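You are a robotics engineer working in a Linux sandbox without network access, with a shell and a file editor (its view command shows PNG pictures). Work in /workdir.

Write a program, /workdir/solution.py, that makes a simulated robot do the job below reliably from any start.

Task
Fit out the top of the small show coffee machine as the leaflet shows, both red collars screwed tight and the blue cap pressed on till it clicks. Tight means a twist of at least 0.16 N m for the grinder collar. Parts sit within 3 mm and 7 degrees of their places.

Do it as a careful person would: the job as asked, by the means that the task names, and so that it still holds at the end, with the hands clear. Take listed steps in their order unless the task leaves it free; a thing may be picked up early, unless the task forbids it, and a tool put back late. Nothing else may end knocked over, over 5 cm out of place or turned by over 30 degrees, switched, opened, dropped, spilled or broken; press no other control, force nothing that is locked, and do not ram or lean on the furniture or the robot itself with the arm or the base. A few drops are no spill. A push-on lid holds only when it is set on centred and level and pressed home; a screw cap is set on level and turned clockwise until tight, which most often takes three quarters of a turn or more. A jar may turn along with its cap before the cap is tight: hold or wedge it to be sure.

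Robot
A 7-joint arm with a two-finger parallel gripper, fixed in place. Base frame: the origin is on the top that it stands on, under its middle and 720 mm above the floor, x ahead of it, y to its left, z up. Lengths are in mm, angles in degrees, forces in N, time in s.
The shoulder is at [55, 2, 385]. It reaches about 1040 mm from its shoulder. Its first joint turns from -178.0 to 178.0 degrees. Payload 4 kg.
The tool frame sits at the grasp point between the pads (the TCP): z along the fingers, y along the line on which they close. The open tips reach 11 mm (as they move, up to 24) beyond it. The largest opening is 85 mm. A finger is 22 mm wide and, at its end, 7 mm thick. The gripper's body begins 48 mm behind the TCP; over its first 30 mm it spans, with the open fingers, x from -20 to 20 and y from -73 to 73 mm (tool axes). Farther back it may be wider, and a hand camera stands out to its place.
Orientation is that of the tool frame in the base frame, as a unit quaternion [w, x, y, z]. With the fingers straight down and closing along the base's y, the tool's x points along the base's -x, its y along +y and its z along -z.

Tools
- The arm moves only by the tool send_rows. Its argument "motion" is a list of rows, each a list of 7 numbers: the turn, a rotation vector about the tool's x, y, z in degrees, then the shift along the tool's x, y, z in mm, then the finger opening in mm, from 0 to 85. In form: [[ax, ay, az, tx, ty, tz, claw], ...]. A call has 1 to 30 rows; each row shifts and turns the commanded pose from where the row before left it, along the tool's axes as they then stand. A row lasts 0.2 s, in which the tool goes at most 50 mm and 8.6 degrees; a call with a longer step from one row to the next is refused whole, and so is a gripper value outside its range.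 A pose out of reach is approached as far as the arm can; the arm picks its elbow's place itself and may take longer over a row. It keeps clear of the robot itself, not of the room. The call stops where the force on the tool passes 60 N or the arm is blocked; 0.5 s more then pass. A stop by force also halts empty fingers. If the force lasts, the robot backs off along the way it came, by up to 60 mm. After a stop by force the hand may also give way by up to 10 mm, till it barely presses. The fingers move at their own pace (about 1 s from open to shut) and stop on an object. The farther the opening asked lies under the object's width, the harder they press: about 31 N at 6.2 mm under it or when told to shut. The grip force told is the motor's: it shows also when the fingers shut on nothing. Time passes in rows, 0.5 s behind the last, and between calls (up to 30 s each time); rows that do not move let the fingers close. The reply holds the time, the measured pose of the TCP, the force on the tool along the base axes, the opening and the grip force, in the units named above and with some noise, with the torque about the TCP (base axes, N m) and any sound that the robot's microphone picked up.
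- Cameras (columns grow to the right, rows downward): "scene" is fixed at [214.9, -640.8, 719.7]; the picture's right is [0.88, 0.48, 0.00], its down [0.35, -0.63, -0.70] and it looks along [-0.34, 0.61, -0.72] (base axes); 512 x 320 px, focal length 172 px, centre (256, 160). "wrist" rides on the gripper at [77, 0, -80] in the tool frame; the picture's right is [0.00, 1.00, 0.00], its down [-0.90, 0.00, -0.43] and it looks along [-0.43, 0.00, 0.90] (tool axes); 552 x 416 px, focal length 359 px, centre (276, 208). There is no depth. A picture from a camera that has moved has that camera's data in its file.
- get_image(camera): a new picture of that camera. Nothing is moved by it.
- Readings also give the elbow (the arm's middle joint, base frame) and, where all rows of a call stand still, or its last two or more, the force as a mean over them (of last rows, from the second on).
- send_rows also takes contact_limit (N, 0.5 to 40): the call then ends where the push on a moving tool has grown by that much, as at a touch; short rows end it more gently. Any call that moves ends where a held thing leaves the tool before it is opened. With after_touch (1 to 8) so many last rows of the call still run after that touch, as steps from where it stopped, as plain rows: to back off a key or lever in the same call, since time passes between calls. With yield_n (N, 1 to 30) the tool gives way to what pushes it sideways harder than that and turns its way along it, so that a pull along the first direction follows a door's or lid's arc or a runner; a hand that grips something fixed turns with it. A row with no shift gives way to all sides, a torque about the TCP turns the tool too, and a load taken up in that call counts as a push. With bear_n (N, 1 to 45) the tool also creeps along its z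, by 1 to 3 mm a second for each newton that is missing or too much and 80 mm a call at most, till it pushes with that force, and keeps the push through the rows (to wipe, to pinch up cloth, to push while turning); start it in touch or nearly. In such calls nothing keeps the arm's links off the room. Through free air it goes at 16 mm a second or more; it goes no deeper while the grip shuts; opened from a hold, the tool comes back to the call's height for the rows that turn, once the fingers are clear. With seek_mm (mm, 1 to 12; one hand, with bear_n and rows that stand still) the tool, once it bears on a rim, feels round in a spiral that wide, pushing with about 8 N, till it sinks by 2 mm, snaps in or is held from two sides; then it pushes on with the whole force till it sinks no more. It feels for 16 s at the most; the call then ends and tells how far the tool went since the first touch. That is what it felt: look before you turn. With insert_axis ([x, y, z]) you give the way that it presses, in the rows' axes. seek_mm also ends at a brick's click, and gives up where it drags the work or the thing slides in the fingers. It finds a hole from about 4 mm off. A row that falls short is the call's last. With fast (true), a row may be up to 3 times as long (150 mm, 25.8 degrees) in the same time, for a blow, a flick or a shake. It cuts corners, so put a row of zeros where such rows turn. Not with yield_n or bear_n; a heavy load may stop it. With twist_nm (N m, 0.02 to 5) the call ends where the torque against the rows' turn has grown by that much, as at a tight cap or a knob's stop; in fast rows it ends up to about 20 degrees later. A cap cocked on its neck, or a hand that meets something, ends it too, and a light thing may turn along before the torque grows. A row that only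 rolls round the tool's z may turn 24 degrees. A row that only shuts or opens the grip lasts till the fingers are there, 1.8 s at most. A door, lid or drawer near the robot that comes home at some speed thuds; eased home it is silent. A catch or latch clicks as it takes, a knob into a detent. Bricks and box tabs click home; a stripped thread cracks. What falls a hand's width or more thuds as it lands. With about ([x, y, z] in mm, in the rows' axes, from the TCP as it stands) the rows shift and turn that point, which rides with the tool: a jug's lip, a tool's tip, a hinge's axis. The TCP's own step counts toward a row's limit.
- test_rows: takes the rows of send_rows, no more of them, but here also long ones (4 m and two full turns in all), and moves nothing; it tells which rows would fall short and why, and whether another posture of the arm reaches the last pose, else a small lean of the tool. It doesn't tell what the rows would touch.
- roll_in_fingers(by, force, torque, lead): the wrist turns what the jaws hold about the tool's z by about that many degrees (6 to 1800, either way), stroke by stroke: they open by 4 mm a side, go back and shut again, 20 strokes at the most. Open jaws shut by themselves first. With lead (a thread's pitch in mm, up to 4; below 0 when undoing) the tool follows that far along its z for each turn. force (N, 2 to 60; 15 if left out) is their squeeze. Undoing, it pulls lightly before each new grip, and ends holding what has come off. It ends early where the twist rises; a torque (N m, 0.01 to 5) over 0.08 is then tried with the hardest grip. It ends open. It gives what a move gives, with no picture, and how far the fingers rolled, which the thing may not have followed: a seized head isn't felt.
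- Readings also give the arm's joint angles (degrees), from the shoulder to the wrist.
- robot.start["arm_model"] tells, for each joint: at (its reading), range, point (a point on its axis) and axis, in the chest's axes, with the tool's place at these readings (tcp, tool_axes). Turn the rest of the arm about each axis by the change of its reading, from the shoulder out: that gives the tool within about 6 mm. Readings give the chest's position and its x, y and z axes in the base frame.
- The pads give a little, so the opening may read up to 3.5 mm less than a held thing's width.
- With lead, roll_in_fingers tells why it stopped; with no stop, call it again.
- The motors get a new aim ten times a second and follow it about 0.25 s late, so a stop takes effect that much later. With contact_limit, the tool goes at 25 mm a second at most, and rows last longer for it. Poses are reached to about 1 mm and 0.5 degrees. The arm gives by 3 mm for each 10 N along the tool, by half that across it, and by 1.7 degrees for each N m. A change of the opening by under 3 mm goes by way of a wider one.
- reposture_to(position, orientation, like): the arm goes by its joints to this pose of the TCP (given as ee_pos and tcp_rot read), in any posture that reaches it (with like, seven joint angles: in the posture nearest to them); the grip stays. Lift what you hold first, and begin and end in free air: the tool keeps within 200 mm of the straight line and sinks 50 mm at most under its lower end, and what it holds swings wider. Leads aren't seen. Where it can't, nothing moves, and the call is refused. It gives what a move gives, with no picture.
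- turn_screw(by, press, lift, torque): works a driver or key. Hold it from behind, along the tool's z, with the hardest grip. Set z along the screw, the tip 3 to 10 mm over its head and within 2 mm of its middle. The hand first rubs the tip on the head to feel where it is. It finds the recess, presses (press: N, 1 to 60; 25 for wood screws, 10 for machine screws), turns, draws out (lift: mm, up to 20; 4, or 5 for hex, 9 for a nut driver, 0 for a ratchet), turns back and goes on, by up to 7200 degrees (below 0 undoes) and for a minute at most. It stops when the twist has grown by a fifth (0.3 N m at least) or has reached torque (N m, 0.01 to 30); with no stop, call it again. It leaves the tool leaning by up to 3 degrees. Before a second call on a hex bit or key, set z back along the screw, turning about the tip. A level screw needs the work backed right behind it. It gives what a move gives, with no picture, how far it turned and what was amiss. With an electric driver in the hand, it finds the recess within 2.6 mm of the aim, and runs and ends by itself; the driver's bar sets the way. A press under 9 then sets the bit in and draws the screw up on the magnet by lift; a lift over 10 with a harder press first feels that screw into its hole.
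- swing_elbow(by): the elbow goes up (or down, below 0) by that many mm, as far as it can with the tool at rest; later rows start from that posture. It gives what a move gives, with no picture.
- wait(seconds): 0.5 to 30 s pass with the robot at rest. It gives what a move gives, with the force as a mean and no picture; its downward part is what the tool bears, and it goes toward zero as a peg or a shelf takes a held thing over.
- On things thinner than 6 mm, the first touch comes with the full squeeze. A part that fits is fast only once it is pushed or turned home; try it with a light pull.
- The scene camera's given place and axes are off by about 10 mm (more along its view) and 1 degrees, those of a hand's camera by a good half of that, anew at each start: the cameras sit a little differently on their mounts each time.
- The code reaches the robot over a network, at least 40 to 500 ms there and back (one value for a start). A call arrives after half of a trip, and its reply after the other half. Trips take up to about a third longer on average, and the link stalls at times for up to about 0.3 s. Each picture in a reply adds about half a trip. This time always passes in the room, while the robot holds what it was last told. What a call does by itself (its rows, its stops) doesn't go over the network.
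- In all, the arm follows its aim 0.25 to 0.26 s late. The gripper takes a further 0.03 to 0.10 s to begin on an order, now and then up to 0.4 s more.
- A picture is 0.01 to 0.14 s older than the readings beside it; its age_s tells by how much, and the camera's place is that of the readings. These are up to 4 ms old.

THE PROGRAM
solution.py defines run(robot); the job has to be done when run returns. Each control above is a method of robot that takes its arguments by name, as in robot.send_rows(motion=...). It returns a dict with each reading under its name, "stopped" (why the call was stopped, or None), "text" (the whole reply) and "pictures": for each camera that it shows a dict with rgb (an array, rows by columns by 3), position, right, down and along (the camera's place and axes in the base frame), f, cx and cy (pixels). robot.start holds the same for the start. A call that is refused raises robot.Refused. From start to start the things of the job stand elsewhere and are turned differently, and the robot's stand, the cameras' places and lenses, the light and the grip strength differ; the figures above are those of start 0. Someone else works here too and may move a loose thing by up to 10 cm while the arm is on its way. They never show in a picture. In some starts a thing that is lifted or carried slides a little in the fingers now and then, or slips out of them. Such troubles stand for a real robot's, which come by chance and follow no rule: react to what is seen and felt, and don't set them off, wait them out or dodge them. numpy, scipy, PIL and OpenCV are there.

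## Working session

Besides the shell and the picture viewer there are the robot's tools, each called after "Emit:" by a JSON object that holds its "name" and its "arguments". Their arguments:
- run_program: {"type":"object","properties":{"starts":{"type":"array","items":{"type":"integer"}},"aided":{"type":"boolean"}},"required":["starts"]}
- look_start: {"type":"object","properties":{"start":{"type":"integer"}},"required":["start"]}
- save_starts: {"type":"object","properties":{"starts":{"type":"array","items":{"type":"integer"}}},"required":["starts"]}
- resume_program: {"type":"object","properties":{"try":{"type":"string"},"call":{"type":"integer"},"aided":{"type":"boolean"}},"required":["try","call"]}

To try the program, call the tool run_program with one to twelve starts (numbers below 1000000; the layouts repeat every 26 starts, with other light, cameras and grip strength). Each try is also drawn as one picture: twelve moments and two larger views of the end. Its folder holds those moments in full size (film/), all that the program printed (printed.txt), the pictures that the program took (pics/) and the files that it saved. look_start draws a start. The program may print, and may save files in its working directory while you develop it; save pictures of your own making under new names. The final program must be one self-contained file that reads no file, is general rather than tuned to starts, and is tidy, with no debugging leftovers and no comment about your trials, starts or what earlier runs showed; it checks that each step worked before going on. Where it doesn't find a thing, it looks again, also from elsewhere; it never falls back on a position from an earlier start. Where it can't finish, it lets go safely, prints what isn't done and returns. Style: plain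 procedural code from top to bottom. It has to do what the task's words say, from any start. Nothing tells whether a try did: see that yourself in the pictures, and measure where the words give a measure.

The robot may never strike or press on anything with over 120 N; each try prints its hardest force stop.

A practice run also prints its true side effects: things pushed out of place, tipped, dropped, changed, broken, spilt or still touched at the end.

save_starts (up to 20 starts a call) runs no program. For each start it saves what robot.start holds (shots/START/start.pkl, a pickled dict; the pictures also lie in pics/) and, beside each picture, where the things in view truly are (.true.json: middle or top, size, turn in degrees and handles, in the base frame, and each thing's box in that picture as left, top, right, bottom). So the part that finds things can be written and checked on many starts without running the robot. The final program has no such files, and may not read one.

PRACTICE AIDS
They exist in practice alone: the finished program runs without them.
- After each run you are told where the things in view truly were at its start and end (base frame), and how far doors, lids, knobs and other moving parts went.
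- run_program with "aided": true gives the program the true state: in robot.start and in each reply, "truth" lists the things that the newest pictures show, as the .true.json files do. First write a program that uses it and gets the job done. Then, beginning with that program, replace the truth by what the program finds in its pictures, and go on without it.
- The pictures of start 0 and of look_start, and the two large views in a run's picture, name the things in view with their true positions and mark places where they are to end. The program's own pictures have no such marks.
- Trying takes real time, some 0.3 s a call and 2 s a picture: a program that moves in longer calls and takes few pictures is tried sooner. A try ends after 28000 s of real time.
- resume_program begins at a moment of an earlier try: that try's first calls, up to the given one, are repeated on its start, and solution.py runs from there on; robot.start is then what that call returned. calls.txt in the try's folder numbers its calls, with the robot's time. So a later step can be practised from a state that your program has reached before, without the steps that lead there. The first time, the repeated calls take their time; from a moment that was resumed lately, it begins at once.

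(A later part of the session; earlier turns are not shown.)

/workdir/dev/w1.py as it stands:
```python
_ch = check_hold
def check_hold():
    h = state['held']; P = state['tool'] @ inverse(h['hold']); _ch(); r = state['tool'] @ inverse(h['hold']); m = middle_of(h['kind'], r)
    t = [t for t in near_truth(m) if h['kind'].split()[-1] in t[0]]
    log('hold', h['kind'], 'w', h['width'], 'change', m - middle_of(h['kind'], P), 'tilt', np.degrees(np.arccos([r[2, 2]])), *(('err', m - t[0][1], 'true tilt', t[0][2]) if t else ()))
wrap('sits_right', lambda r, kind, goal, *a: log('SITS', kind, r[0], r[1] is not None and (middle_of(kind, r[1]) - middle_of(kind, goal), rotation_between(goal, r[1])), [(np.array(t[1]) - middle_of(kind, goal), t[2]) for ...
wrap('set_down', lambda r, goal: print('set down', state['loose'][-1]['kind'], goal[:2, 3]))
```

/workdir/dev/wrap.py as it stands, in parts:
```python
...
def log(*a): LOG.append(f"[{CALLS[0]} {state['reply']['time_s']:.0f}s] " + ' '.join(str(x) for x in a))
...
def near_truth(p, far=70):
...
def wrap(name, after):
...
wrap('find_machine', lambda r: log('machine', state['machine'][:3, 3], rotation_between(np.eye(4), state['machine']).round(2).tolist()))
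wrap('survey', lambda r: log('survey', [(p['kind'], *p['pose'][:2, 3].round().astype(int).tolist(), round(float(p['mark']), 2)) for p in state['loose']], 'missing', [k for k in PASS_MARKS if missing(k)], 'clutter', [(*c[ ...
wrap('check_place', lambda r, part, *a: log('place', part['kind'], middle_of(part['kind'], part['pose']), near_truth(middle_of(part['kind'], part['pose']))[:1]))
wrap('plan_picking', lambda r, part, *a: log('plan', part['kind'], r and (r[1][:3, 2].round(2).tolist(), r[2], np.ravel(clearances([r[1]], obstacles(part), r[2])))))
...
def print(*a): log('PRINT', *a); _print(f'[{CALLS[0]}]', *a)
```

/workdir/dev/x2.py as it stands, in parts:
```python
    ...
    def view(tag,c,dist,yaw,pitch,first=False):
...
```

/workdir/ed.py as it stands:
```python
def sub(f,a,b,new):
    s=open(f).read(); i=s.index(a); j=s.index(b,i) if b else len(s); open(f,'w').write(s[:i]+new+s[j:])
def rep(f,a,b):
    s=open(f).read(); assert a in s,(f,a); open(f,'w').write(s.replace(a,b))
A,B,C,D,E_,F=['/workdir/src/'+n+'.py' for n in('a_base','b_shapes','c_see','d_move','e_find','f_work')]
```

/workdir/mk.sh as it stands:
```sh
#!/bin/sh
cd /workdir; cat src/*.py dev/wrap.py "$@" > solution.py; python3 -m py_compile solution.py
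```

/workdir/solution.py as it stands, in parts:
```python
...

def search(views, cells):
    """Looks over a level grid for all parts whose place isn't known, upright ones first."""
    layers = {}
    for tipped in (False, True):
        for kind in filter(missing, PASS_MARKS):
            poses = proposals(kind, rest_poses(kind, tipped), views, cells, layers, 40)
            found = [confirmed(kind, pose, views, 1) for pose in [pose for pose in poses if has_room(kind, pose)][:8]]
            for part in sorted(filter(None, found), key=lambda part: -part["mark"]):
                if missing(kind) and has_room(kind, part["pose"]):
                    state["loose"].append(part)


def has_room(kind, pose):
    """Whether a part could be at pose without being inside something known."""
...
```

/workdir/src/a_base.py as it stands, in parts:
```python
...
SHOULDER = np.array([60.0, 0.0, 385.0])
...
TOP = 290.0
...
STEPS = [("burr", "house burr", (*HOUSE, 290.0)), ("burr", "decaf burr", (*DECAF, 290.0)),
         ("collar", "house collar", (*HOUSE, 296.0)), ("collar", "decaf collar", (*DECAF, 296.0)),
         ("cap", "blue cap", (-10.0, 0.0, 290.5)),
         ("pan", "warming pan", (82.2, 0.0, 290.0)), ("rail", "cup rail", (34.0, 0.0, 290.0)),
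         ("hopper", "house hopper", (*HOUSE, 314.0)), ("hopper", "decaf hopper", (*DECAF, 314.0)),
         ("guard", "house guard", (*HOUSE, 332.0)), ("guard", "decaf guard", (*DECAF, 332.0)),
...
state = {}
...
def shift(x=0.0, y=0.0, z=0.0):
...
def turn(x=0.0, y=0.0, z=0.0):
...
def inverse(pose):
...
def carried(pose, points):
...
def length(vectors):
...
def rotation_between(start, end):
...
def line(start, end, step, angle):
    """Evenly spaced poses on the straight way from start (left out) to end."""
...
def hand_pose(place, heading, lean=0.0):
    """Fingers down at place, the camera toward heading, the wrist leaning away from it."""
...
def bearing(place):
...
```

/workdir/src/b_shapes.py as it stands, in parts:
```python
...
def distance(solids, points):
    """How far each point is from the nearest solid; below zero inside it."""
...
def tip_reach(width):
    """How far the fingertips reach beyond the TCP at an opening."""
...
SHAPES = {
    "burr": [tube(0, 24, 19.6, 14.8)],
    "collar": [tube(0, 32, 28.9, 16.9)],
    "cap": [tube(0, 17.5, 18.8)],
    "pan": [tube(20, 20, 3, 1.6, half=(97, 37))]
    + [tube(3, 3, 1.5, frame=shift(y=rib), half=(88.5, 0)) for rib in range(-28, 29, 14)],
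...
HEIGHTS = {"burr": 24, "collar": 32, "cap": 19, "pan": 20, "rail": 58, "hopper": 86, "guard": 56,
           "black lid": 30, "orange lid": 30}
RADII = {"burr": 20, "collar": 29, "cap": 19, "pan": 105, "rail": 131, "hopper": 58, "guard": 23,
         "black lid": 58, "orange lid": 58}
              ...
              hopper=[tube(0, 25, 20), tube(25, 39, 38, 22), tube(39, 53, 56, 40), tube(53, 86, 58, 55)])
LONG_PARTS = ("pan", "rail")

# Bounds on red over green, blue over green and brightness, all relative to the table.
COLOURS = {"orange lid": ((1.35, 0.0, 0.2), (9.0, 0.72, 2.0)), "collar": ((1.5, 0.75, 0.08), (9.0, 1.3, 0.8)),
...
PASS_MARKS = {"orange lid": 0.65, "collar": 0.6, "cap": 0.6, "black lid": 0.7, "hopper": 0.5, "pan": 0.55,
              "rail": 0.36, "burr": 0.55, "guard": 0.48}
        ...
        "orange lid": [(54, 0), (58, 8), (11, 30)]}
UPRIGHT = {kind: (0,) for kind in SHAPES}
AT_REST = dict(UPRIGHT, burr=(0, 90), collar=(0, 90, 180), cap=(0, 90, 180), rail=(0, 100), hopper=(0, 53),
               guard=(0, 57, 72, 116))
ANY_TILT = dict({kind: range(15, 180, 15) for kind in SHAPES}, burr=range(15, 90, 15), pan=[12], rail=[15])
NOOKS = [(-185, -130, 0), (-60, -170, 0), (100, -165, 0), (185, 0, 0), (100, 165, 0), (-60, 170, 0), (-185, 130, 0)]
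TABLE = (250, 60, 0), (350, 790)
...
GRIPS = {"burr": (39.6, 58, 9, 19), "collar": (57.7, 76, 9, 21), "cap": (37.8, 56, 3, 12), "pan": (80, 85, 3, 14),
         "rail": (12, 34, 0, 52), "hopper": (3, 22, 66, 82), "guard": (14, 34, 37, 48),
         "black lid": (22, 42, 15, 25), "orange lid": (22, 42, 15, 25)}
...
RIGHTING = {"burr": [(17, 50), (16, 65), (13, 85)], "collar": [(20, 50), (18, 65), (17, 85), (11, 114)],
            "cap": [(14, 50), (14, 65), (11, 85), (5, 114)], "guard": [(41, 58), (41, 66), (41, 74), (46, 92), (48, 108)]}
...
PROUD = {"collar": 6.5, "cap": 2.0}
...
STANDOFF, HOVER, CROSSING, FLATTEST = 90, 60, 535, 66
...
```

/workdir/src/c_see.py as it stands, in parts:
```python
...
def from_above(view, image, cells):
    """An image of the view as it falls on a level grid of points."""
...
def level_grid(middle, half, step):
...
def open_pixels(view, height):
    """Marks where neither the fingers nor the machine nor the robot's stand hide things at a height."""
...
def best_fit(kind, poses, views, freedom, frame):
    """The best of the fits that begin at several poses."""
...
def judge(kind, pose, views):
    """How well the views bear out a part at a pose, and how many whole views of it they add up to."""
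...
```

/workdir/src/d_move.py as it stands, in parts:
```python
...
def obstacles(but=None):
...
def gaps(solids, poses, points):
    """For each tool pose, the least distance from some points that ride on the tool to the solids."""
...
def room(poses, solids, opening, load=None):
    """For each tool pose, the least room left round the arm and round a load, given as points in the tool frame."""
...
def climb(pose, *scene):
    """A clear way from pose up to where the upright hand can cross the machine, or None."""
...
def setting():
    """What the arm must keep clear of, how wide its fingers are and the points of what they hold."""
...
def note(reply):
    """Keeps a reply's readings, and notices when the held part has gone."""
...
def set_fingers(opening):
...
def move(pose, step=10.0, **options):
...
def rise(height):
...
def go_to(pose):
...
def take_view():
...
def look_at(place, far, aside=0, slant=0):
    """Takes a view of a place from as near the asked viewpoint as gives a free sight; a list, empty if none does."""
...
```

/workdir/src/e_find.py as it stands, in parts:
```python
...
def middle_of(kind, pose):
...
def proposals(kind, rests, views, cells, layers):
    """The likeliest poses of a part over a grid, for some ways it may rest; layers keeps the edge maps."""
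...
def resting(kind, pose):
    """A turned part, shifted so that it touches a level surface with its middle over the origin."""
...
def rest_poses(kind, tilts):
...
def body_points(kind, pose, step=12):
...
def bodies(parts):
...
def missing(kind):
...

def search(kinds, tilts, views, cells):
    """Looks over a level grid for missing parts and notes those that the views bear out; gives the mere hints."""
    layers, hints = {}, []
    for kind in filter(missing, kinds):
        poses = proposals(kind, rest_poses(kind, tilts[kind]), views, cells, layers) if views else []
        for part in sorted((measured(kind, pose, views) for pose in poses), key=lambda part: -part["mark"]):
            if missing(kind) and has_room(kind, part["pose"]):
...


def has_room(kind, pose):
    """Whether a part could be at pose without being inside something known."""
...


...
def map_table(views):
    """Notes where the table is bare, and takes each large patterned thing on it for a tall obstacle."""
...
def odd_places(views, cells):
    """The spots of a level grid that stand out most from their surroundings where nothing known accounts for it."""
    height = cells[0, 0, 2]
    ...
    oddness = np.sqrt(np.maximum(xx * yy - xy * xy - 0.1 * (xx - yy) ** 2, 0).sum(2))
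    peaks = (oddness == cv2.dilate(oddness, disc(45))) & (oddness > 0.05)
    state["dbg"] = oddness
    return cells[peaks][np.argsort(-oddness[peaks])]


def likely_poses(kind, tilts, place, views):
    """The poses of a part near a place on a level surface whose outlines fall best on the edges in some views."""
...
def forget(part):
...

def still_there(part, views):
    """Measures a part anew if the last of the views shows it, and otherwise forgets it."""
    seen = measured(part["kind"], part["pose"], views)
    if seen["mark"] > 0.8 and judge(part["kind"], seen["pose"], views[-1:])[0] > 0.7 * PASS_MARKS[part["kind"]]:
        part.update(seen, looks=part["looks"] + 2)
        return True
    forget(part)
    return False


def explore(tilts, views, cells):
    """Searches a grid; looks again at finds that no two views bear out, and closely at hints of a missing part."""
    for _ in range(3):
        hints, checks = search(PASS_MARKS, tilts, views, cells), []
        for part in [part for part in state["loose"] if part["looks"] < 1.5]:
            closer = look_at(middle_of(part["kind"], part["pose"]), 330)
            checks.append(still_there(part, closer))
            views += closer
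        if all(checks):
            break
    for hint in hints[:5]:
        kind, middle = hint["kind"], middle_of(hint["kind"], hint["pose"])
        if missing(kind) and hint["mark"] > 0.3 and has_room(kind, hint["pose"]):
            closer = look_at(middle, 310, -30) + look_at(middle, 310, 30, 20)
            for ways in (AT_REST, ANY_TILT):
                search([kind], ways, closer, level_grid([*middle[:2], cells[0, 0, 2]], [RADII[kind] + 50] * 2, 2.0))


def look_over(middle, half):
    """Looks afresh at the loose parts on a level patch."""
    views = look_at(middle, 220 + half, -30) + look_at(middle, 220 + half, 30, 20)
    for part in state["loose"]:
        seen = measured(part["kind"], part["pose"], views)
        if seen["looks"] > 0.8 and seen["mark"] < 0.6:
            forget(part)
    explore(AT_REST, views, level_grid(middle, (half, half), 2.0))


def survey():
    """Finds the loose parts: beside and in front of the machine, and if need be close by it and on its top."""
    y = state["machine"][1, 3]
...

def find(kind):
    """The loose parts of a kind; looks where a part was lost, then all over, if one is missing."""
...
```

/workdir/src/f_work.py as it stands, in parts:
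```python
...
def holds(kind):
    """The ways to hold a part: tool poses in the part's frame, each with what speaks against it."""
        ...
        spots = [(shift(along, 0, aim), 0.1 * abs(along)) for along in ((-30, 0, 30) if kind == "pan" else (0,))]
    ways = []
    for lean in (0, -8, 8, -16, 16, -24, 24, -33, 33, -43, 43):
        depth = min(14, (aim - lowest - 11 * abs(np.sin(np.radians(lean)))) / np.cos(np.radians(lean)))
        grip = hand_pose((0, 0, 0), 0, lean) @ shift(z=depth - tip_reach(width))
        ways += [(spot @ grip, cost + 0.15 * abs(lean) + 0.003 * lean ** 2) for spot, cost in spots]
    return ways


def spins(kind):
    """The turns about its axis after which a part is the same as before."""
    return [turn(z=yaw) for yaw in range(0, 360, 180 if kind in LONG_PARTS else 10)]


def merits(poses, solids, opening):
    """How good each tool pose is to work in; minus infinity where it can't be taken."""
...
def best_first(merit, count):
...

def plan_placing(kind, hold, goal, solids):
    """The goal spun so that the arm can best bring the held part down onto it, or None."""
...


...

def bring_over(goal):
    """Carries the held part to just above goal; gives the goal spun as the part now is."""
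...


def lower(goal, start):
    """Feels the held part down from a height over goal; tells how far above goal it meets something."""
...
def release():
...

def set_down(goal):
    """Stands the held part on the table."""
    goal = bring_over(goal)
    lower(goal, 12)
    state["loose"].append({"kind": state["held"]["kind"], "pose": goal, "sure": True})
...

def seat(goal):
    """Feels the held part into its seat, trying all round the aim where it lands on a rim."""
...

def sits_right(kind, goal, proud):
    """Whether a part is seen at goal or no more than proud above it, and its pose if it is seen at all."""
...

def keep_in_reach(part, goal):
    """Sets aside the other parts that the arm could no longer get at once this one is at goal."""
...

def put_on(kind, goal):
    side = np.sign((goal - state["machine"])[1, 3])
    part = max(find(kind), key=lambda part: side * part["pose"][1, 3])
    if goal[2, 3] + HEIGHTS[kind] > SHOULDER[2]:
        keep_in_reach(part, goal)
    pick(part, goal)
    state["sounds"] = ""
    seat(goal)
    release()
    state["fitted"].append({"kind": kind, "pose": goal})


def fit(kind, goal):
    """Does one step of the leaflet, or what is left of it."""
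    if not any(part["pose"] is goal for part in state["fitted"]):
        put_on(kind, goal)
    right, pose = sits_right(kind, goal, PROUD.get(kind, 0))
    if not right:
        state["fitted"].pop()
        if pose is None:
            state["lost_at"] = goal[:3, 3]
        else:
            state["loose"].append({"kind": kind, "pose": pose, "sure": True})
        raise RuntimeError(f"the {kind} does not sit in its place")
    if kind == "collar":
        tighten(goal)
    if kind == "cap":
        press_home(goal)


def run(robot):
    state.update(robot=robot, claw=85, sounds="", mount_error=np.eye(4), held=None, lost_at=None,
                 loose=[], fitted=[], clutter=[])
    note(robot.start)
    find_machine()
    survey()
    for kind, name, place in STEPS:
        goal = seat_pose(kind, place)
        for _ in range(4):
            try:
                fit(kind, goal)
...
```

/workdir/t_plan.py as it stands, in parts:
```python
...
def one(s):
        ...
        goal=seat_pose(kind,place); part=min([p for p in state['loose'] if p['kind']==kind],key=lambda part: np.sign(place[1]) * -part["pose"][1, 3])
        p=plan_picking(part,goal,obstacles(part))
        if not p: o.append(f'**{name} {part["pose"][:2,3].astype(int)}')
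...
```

View /workdir/pics/a.png

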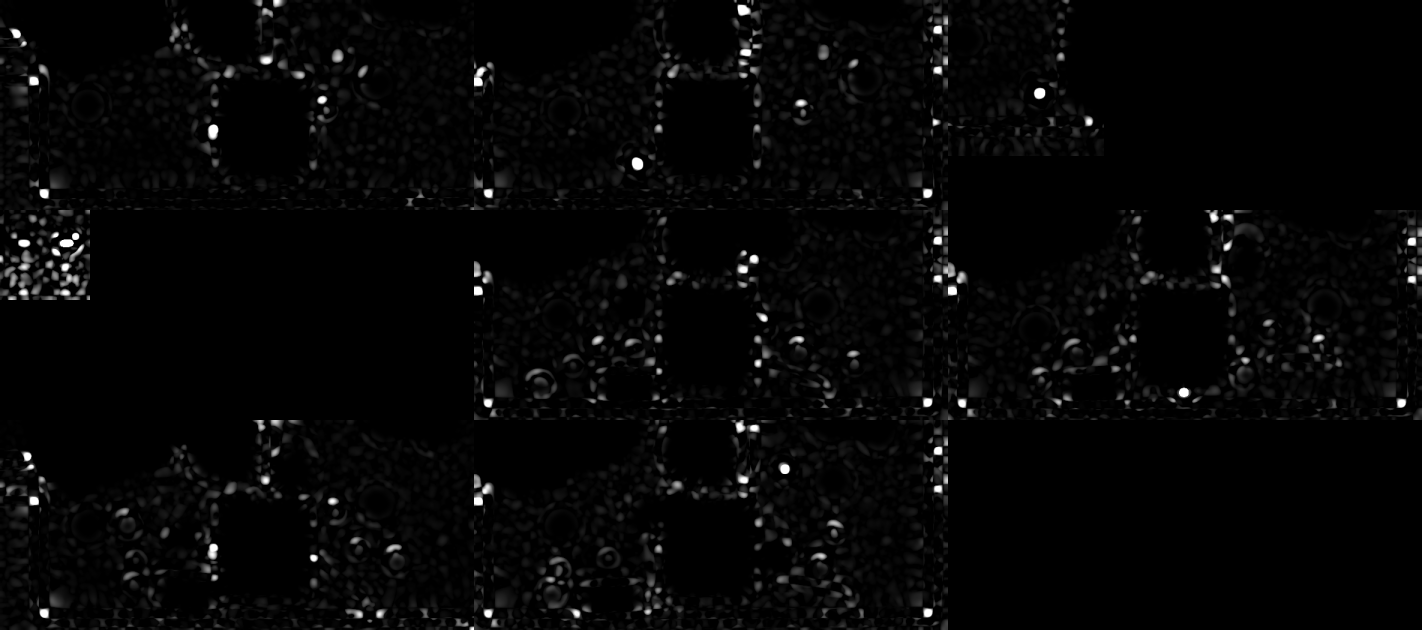

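```bash
cd /workdir && python3 - <<'EOF'
from ed import *
rep(E_,'    state["dbg"] = oddness\n','')
rep(E_,'(oddness > 0.05)','(oddness > 0.25)')
rep(B,'''UPRIGHT = {kind: (0,) for kind in SHAPES}
AT_REST = dict(UPRIGHT, burr=(0, 90), collar=(0, 90, 180), cap=(0, 90, 180), rail=(0, 100), hopper=(0, 53),
               guard=(0, 57, 72, 116))
''','''AT_REST = dict({kind: [0] for kind in SHAPES}, burr=[0, 90], collar=[0, 90, 180], cap=[0, 90, 180], rail=[0, 100],
               hopper=[0, 53], guard=[0, 57, 72, 116])
''')
sub(E_,'def search','def has_room','''def search(views, cells):
    """Looks over a level grid for missing parts that stand upright or are large; notes and gives those it finds."""
    layers, known = {}, len(state["loose"])
    for kind in PASS_MARKS:
        for tilt in AT_REST[kind] if RADII[kind] > 50 else [0]:
            poses = proposals(kind, rest_poses(kind, [tilt]), views, cells, layers) if missing(kind) else []
            for part in sorted((measured(kind, pose, views) for pose in poses), key=lambda part: -part["mark"]):
                if missing(kind) and part["mark"] > 1 and part["looks"] > 0.15 and has_room(kind, part["pose"]):
                    state["loose"].append(part)
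    return state["loose"][known:]


''')
sub(E_,'def still_there','def find(kind)','''def still_there(part, views):
    """Whether the last of some views shows a part; if so it is measured anew in all of them."""
    seen = measured(part["kind"], part["pose"], views)
    there = seen["mark"] > 0.75 and judge(part["kind"], seen["pose"], views[-1:])[0] > 0.7 * PASS_MARKS[part["kind"]]
    if there:
        part.update(seen)
    return there


def examine(place):
    """Takes a close look at a place for a missing part, in whatever way it may lie there."""
    views = look_at(place + [0, 0, 20], 300, -35) + look_at(place + [0, 0, 20], 300, 35, 20)
    best, least = None, 0.9
    for tilts, doubt in ((AT_REST, 0), (ANY_TILT, 0.3)):
        for kind in filter(missing, PASS_MARKS) if views and least < 1.45 else ():
            for pose in likely_poses(kind, tilts[kind], place, views):
                part = measured(kind, pose, views)
                # Upside down, a hollow part shows all the edges that it shows upright and more.
                merit = part["mark"] - doubt + 0.12 * (pose[2, 2] < -0.99)
                if merit > least and part["looks"] > 0.7 and has_room(kind, part["pose"]):
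                    best, least = part, merit
    if best:
        state["loose"].append(best)
    return bool(best)


def explore(views, cells, trusted):
    """Searches a grid, and examines odd spots and those finds that two views don't bear out with a trusted mark."""
    for _ in range(2 if views else 0):
        checks = []
        for part in search(views, cells):
            if part["looks"] < 1.5 or part["mark"] < trusted:
                forget(part)
                checks.append(examine(np.r_[middle_of(part["kind"], part["pose"])[:2], cells[0, 0, 2]]))
        if all(checks):
            break
    for place in odd_places(views, cells)[:4] if views else ():
        if any(map(missing, PASS_MARKS)):
            examine(place)


def look_over(middle, half):
    """Looks afresh at the loose parts on a level patch."""
    views = look_at(middle, 220 + half, -30) + look_at(middle, 220 + half, 30, 20)
    for part in state["loose"]:
        seen = measured(part["kind"], part["pose"], views)
        if seen["looks"] > 0.8 and seen["mark"] < 0.5:
            forget(part)
    explore(views, level_grid(middle, (half, half), 2.0), np.inf)


def survey():
    """Finds the loose parts: beside and in front of the machine, and if need be close by it and on its top."""
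    y = state["machine"][1, 3]
    spots = [(130, y + 270), (170, 620), (400, 600), (380, y + 270), (560, y + 110), (560, y - 110),
             (380, y - 270), (440, -500), (220, -500), (190, min(-230, y - 250))]
    views = [view for spot in spots for view in look_at((*spot, 0), 520)]
    cells = level_grid((330, 50, 0), (170, 600), 8.0)
    state["white"] = np.median(np.vstack([from_above(view, view["rgb"], cells)[
        from_above(view, open_pixels(view, 0), cells) > 0] for view in views]), 0)
    state["loose"] = []
    map_table(views)
    explore(views, level_grid(*TABLE, 2.0), 1.15)
    if any(map(missing, PASS_MARKS)):
        views += [view for nook in carried(state["machine"], NOOKS) for view in look_at(nook, 470)]
        explore(views, level_grid(*TABLE, 2.0), 1.15)
    if any(map(missing, PASS_MARKS)):
        look_over(carried(state["machine"], [0, 0, TOP]), 150)
    map_table(views)


''')
# ---- work
sub(F,'    ways = []\n    for lean in','def spins','''    ways = []
    for lean in (0, -8, 8, -16, 16, -24, 24, -33, 33, -43, 43):
        depth = min(14, (aim - lowest - 11 * abs(np.sin(np.radians(lean)))) / np.cos(np.radians(lean)))
        grip = hand_pose((0, 0, 0), 0, lean) @ shift(z=depth - tip_reach(width))
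        ways += [(spot @ grip, cost + 0.15 * abs(lean) + 0.003 * lean ** 2) for spot, cost in spots]
    for height, lean in RIGHTING.get(kind, []):
        ways += [(hand_pose((0, 0, height), 0, side * lean) @ shift(z=depth - tip_reach(width)), 0.4 * lean - depth)
                 for side in (-1, 1) for depth in (4, 7)]
    return ways


''')
sub(F,'def plan_placing','def check_hold','''def standing(kind, hold):
    """The pose nearest to upright in which a part can be let go from a hold; a tilted part drops onto its foot."""
    axis = np.cross(hold[:3, 2], [0, 0, -1])
    lean = np.degrees(np.arctan2(length(axis), -hold[2, 2]))
    return resting(kind, turn(*axis * max(0, lean - FLATTEST) / (length(axis) + 1e-9)))


def plan_placing(kind, hold, goals, solids):
    """The one of some goals onto which the arm can best bring a held part down, suitably spun; or None."""
    opening, rest = min(85, GRIPS[kind][0] + 14), standing(kind, hold)
    for goal in goals:
        if goal[2, 3] < TOP / 2 or hold[2, 2] < -0.65:
            poses = [goal @ spin @ rest for spin in spins(kind)]
            for index in best_first(merits([pose @ hold for pose in poses], solids, opening), 5):
                if climb(shift(z=HOVER) @ poses[index] @ hold, solids, opening, body_points(kind, inverse(hold))):
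                    return poses[index]
    return None


def plan_picking(part, goals):
    """A hold that serves to bring a part to one of some goals, with the tool pose and opening to take it; or None."""
    kind, solids, useless = part["kind"], obstacles(part), set()
    ways = [(hold, part["pose"] @ spin @ hold, cost) for hold, cost in holds(kind) for spin in spins(kind)]
    snug = min(5, distance(solids, body_points(kind, part["pose"])).min() - 1)
    for opening in (GRIPS[kind][1], min(85, GRIPS[kind][0] + 7)):
        merit = merits([way[1] for way in ways], solids, opening) - [way[2] for way in ways]
        for index in best_first(merit, 60):
            hold, tool, _ = ways[index]
            way, load = np.array(line(tool, tool @ shift(z=-STANDOFF), 10, 5)), body_points(kind, inverse(hold))
            if (id(hold) not in useless and room(way, solids, opening).min() > 0
                    and gaps(solids, way, load).min() > snug and climb(way[-1], solids, opening, load)):
                if plan_placing(kind, hold, goals, solids) is not None:
                    return hold, tool, opening
                useless.add(id(hold))
    return None


def seat_pose(kind, place):
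    return state["machine"] @ shift(*place) @ turn(z=90 * (kind in LONG_PARTS))


def free_spots(part):
    """Upright poses on bare table, the nearer ones first, that can be reached even when the machine is fitted out."""
    kind, (cells, bare) = part["kind"], state["table"]
    solids = obstacles(part) + bodies({"kind": step[0], "pose": seat_pose(step[0], step[2])} for step in STEPS)
    poses = np.array([shift(*spot) @ turn(z=bearing(spot) + yaw) for spot in cells[bare > min(RADII[kind], 90) + 35]
                      for yaw in ((0, 45, 90, -45) if kind in LONG_PARTS else (0,))])
    if not len(poses):
        return []
    apart = gaps(solids, poses, body_points(kind, np.eye(4), 20))
    merit = merits(poses @ min(holds(kind), key=lambda way: way[1])[0], solids, GRIPS[kind][1])
    merit += np.where(apart > 12, 0.3 * apart, -np.inf) - 0.01 * length(poses[:, :3, 3] - part["pose"][:3, 3])
    spots = []
    while merit.max() > -np.inf and len(spots) < 12:
        spots.append(poses[merit.argmax()])
        merit[length(poses[:, :3, 3] - spots[-1][:3, 3]) < 90] = -np.inf
    return spots


# ---------------------------------------------------------------- picking up

def lose(part):
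    forget(part)
    state["lost_at"] = middle_of(part["kind"], part["pose"])
    raise RuntimeError(f"the {part['kind']} is no longer where it was")


def check_place(part, views):
    if not still_there(part, views):
        lose(part)


def sight(part):
    """Looks at a part, if need be from several sides, and gives the view that shows it as a list."""
    for far, aside, slant in ((400, 0, 0), (280, -50, 20), (280, 50, 20)):
        views = look_at(middle_of(part["kind"], part["pose"]), far, aside, slant)
        if still_there(part, views):
            return views
    return lose(part)


def pick(part, goals):
    """Takes a part up with a grip that serves to bring it to one of some goals; tells whether there is such a grip."""
    kind, views = part["kind"], sight(part)
    plan = plan_picking(part, goals)
    if not plan:
        return False
    hold, tool, opening = plan
    grip, state["claw"] = inverse(part["pose"]) @ tool, opening
    go_to(tool @ shift(z=-STANDOFF))
    views = views if kind in LONG_PARTS or part["pose"][2, 2] < 0.999 else []
    for back in (35, 28):
        views.append(take_view())
        check_place(part, views)
        move(part["pose"] @ grip @ shift(z=-back), contact_limit=8)
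    tool = part["pose"] @ grip
    if not move(tool, 4, contact_limit=8) and length(state["tool"][:3, 3] - tool[:3, 3]) > 3:
        raise RuntimeError(f"the fingers met something beside the {kind}")
    check_place(part, views + [take_view()])
    width = set_fingers(0)
    if abs(width - GRIPS[kind][0]) > min(4, 0.85 * GRIPS[kind][0]):
        set_fingers(opening)
        raise RuntimeError(f"the fingers missed the {kind}")
    x, _, z = (inverse(tool) @ state["tool"])[:3, 3]
    forget(part)
    state["held"] = dict(part, hold=hold @ shift(x, 0, z), width=width)
    move(tool @ shift(z=-STANDOFF))
    return True


def drag_out(part):
    """Draws a squat part into the open with the shut fingertips; tells whether there is room for that."""
    kind, solids, (cells, bare) = part["kind"], obstacles(part), state["table"]
    body, middle = body_points(kind, part["pose"]), middle_of(kind, part["pose"])
    tools = [hand_pose([*middle[:2], body[:, 2].max() + 11 * abs(np.sin(np.radians(lean))) - 6], heading, lean)
             @ shift(z=-tip_reach(0)) for heading in range(0, 360, 10) for lean in range(-60, 61, 12)]
    ways = [np.array([shift(*(turn(z=angle) @ shift(far))[:2, 3]) for far in range(10, 101, 10)])
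            for angle in range(0, 360, 15)]
    ways = [way for way in ways if gaps(solids, way, body).min() > min(distance(solids, body).min() - 1, 5)
            and length(cells[bare > 40] - carried(way[-1], middle)).min(initial=99) < 70]
    for index in best_first(merits(tools, solids, 0), 20):
        tool, over = tools[index], shift(z=25) @ tools[index]
        clear = [way for way in ways if room([*way @ tool, way[-1] @ over], solids, 0).min() > 0]
        if clear and room(line(over, over @ shift(z=-60), 10, 5), solids, 0).min() > 0:
            set_fingers(0)
            go_to(over @ shift(z=-60))
            move(over, contact_limit=6)
            move(shift(z=-4) @ tool, 1.5, contact_limit=3)
            move(max(clear, key=lambda way: gaps(solids, way, body).sum())[-1] @ state["aim"], 5, contact_limit=15)
            rise(25)
            forget(part)
            look_over(carried(state["tool"], [0, 0, tip_reach(0)]) * [1, 1, 0], 130)
            return True
    return False


''')
sub(F,'def bring_over','def lower','''def bring_over(goals):
    """Carries the held part to just above one of some goals; gives the pose in which it is to be let go."""
    held = state["held"]
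    for _ in range(2):
        hold = held["hold"]
        goal = plan_placing(held["kind"], hold, goals, obstacles())
        if goal is None:
            raise RuntimeError(f"there is no room to put the {held['kind']} down")
        go_to(shift(z=HOVER) @ goal @ hold)
        check_hold()
        if length(rotation_between(hold, held["hold"])) < 6:
            break
    return goal


''')
sub(F,'def set_down','def seat(goal)','''def set_down(goals):
    """Stands the held part on the table and looks how it has come to rest."""
    goal = bring_over(goals)
    lower(goal, 12)
    release()
    examine(goal[:3, 3] * [1, 1, 0])


def set_aside(part):
    """Stands a part upright on a free spot; tells whether it could be gripped for that."""
    goals = free_spots(part)
    picked = pick(part, goals)
    if picked:
        set_down(goals)
    return picked


def make_reachable(part):
    """Does one thing toward getting a grip on a part: stands it elsewhere, moves a neighbour or draws it out."""
    body = body_points(part["kind"], part["pose"])
    near = sorted(state["loose"], key=lambda other: distance(bodies([other]), body).min())
    if not (any(set_aside(other) for other in near if distance(bodies([other]), body).min() < 40)
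            or part["kind"] in ("burr", "collar", "cap") and drag_out(part) or any(map(set_aside, near[1:2]))):
        raise RuntimeError(f"there is no room to grip the {part['kind']}")


''')
rep(F,'goal = bring_over(goal)\n    for far','goal = bring_over([goal])\n    for far')
sub(F,'def sits_right','def keep_in_reach','''def seen_in_place(kind, goal, views, proud):
    """Whether some views show a part at goal or no more than proud above it, and its pose if they show it at all."""
    middle, starts = middle_of(kind, goal), [shift(z=height) @ goal for height in (0, 3.5, 7)]
    pose = best_fit(kind, starts, views, (2, 2, 4, 1, 1, kind in LONG_PARTS), shift(*middle))
    x, y, z = middle_of(kind, pose) - middle
    if judge(kind, pose, views)[0] < 0.7 * PASS_MARKS[kind]:
        return False, None
    return np.hypot(x, y) < 2.5 and -3.5 < z < 2 + proud and length(rotation_between(goal, pose)) < 5, pose


def sits_right(kind, goal, proud):
    """Looks at a fitted part, from more sides if it doesn't seem to be in its place."""
    views, verdict = [], (False, None)
    for aside in (-80, 80) if kind in LONG_PARTS else (None, -80, 80):
        views += [take_view()] if aside is None else look_at(middle_of(kind, goal), 280, aside, 25)
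        verdict = seen_in_place(kind, goal, views, proud) if views else verdict
        if verdict[0]:
            break
    return verdict


''')
sub(F,'def put_on','','''def put_on(kind, goal):
    """Fetches the loose part of a kind that lies on the side of goal, and puts it into its seat."""
    side = np.sign((goal - state["machine"])[1, 3])
    for _ in range(5):
        part = max(find(kind), key=lambda part: side * part["pose"][1, 3] + 9 * part["pose"][2, 3])
        if goal[2, 3] + HEIGHTS[kind] > SHOULDER[2]:
            keep_in_reach(part, goal)
        if pick(part, [goal]):
            state["sounds"] = ""
            seat(goal)
            release()
            state["fitted"].append({"kind": kind, "pose": goal, "fast": kind not in PROUD})
            return
        make_reachable(part)
    raise RuntimeError(f"no grip was found on the {kind}")


def fit(kind, goal):
    """Does one step of the leaflet, or what is left of it."""
    if not any(part["pose"] is goal for part in state["fitted"]):
        put_on(kind, goal)
    part = next(part for part in state["fitted"] if part["pose"] is goal)
    right, pose = sits_right(kind, goal, 0 if part["fast"] else PROUD[kind])
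    if not right:
        state["fitted"] = [other for other in state["fitted"] if other is not part]
        if pose is None:
            state["lost_at"] = middle_of(kind, goal)
        else:
            state["loose"].append({"kind": kind, "pose": pose})
        raise RuntimeError(f"the {kind} does not sit in its place")
    if not part["fast"]:
        (tighten if kind == "collar" else press_home)(goal)
        part["fast"] = True


# ---------------------------------------------------------------- the job

def back_off():
    """Draws the fingers out of whatever they are at, if there is room behind the hand."""
    behind = state["aim"] @ shift(z=-40)
    here, there = room([state["aim"], behind], *setting())
    if there > min(here, 5) - 1:
        move(behind, contact_limit=10)


def persist(name, action, *arguments):
    """Tries an action until it works, each time with an empty hand; tells whether it did."""
    troubles = []
    while len(troubles) < 9 and max(map(troubles.count, troubles), default=0) < 4:
        try:
            if troubles and "machine" in state:
                back_off()
            if state["held"]:
                set_down(free_spots(state["held"]))
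            action(*arguments)
            return True
        except (RuntimeError, state["robot"].Refused) as trouble:
            print(f"{name}: {trouble}")
            troubles.append(str(trouble))
    return False


def withdraw():
    """Takes the hand clear of the machine, and gives views of its top."""
    return [view for aside in (-50, 50) for view in look_at(carried(state["machine"], [0, 0, 330]), 360, aside, 15)]


def run(robot):
    state.clear()
    state.update(robot=robot, claw=85, sounds="", mount_error=np.eye(4), held=None, loose=[], fitted=[], clutter=[])
    note(robot.start)
    if not (persist("finding the machine", find_machine) and persist("finding the parts", survey)):
        print("Nothing is done.")
        return
    steps = [(name, kind, seat_pose(kind, place)) for kind, name, place in STEPS]
    for index, (name, kind, goal) in enumerate(steps):
        if not persist(name, fit, kind, goal):
            persist("letting go", withdraw)
            print("Not done:", ", ".join(step[0] for step in steps[index:]))
            return
    views = withdraw()
    undone = [name for name, kind, goal in steps if kind in UNCOVERED
              and not (views and seen_in_place(kind, goal, views, 1)[0]) and not persist(name, fit, kind, goal)]
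    print("Not done: " + ", ".join(undone) if undone else "All parts are fitted.")
''')
rep(B,'LONG_PARTS = ("pan", "rail")\n','LONG_PARTS = ("pan", "rail")\nUNCOVERED = ("pan", "rail", "black lid", "orange lid")\n')
rep(B,'"hopper": (3, 22, 66, 82)','"hopper": (4, 22, 66, 82)')
rep('/workdir/dev/wrap.py',"wrap('check_place', lambda r, part, *a: log('place', part['kind'],","wrap('examine', lambda r, place: log('EXAMINE', place, r and [(p['kind'], middle_of(p['kind'], p['pose']), int(np.degrees(np.arccos(np.clip(p['pose'][2, 2], -1, 1)))), round(float(p['mark']), 2)) for p in state['loose'][-1:]], near_truth(place + [0, 0, 20])))\nwrap('still_there', lambda r, part, *a: log('place', r, round(float(part.get('mark', 0)), 2), part['kind'],")
rep('/workdir/dev/wrap.py',""", 'clutter', [(*c['frame'][:2, 3].astype(int).tolist(), int(c['outer'])) for c in state['clutter']]))""",""", 'clutter', [(*c['frame'][:2, 3].astype(int).tolist(), int(c['outer'])) for c in state['clutter'] if c['frame'][0, 3] > 150]))""")
rep('/workdir/dev/w1.py',"wrap('set_down', lambda r, goal: print('set down', state['loose'][-1]['kind'], goal[:2, 3]))","wrap('set_down', lambda r, goal: print('set down', [(p['kind'], p['pose'][:2, 3], p['pose'][2, 2].round(2)) for p in state['loose'][-1:]]))\nwrap('drag_out', lambda r, part: print('drag', r, [(p['kind'], p['pose'][:2, 3]) for p in [part] + state['loose'][-1:]]))")
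rep('/workdir/t_plan.py','plan_picking(part,goal,obstacles(part))','plan_picking(part,[goal])')
EOF
export OMP_NUM_THREADS=1 OPENBLAS_NUM_THREADS=1; ./mk.sh dev/w1.py; python3 t_chk.py 020
```

```text
orange lid far  7 min [1.02 1.   1.83 0.38 0.43] max [1.09 1.   1.93 0.44 0.57] p10 1.05 need 0.45 ('020_start45', 446)
orange lid near 21 min [0.98 0.5  1.76 0.41 0.45] max [1.08 1.   1.94 0.47 0.69] p10 0.99 need 0.45 ('020_start40', 421)
collar far  24 min [0.88 1.   2.02 0.93 0.2 ] max [1.11 1.   2.81 0.99 0.35] p10 0.91 need 0.42 ('020_start40', 153)
collar near 70 min [0.73 0.31 2.02 0.93 0.17] max [0.98 1.   3.06 1.01 0.37] p10 0.8 need 0.42 ('020_start41', 148)
cap far  10 min [0.89 0.81 0.51 1.65 0.37] max [1.16 1.   0.58 1.74 0.63] p10 1.0 need 0.42 ('020_start42', 178)
cap near 30 min [0.94 0.51 0.48 1.61 0.26] max [1.16 1.   0.64 1.81 0.66] p10 0.97 need 0.42 ('020_start42', 187)
black lid far  12 min [1.04 0.87 0.95 1.02 0.2 ] max [1.1  1.   0.99 1.08 0.3 ] p10 1.06 need 0.49 ('020_start42', 429)
black lid near 27 min [0.86 0.32 0.96 1.02 0.19] max [1.09 1.   1.01 1.07 0.48] p10 0.87 need 0.49 ('020_start37', 449)
hopper far  22 min [0.74 1.   0.95 1.03 0.53] max [0.87 1.   0.97 1.05 0.83] p10 0.76 need 0.35 ('020_start44', 316)
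hopper near 65 min [0.43 0.44 0.95 1.03 0.51] max [0.88 0.95 0.97 1.06 0.99] p10 0.75 need 0.35 ('020_start37', 304)
pan far  10 min [0.65 1.   0.97 1.02 0.58] max [0.86 1.   0.99 1.04 0.72] p10 0.67 need 0.39 ('020_start50', 248)
pan near 30 min [0.86 0.28 0.97 1.02 0.43] max [1.02 0.89 1.   1.04 0.72] p10 0.92 need 0.39 ('020_start37', 218)
rail far  12 min [0.58 1.   0.97 1.   0.77] max [0.82 1.   1.   1.02 1.26] p10 0.63 need 0.25 ('020_start49', 251)
rail near 25 min [0.55 0.16 0.98 1.   0.68] max [0.93 0.75 1.   1.03 1.06] p10 0.67 need 0.25 ('020_start49', 260)
burr far  25 min [0.51 0.85 0.95 0.99 0.26] max [1.04 1.   1.   1.07 0.52] p10 0.71 need 0.39 ('020_start50', 85)
burr near 74 min [0.7  0.33 0.94 0.99 0.28] max [0.98 1.   1.01 1.07 0.71] p10 0.8 need 0.39 ('020_start37', 68)
guard far  21 min [0.54 1.   0.96 1.04 0.58] max [0.83 1.   0.98 1.06 0.84] p10 0.57 need 0.34 ('020_start41', 352)
guard near 62 min [0.59 0.17 0.95 1.   0.42] max [0.91 1.   0.99 1.07 0.85] p10 0.67 need 0.34 ('020_start41', 354)
```

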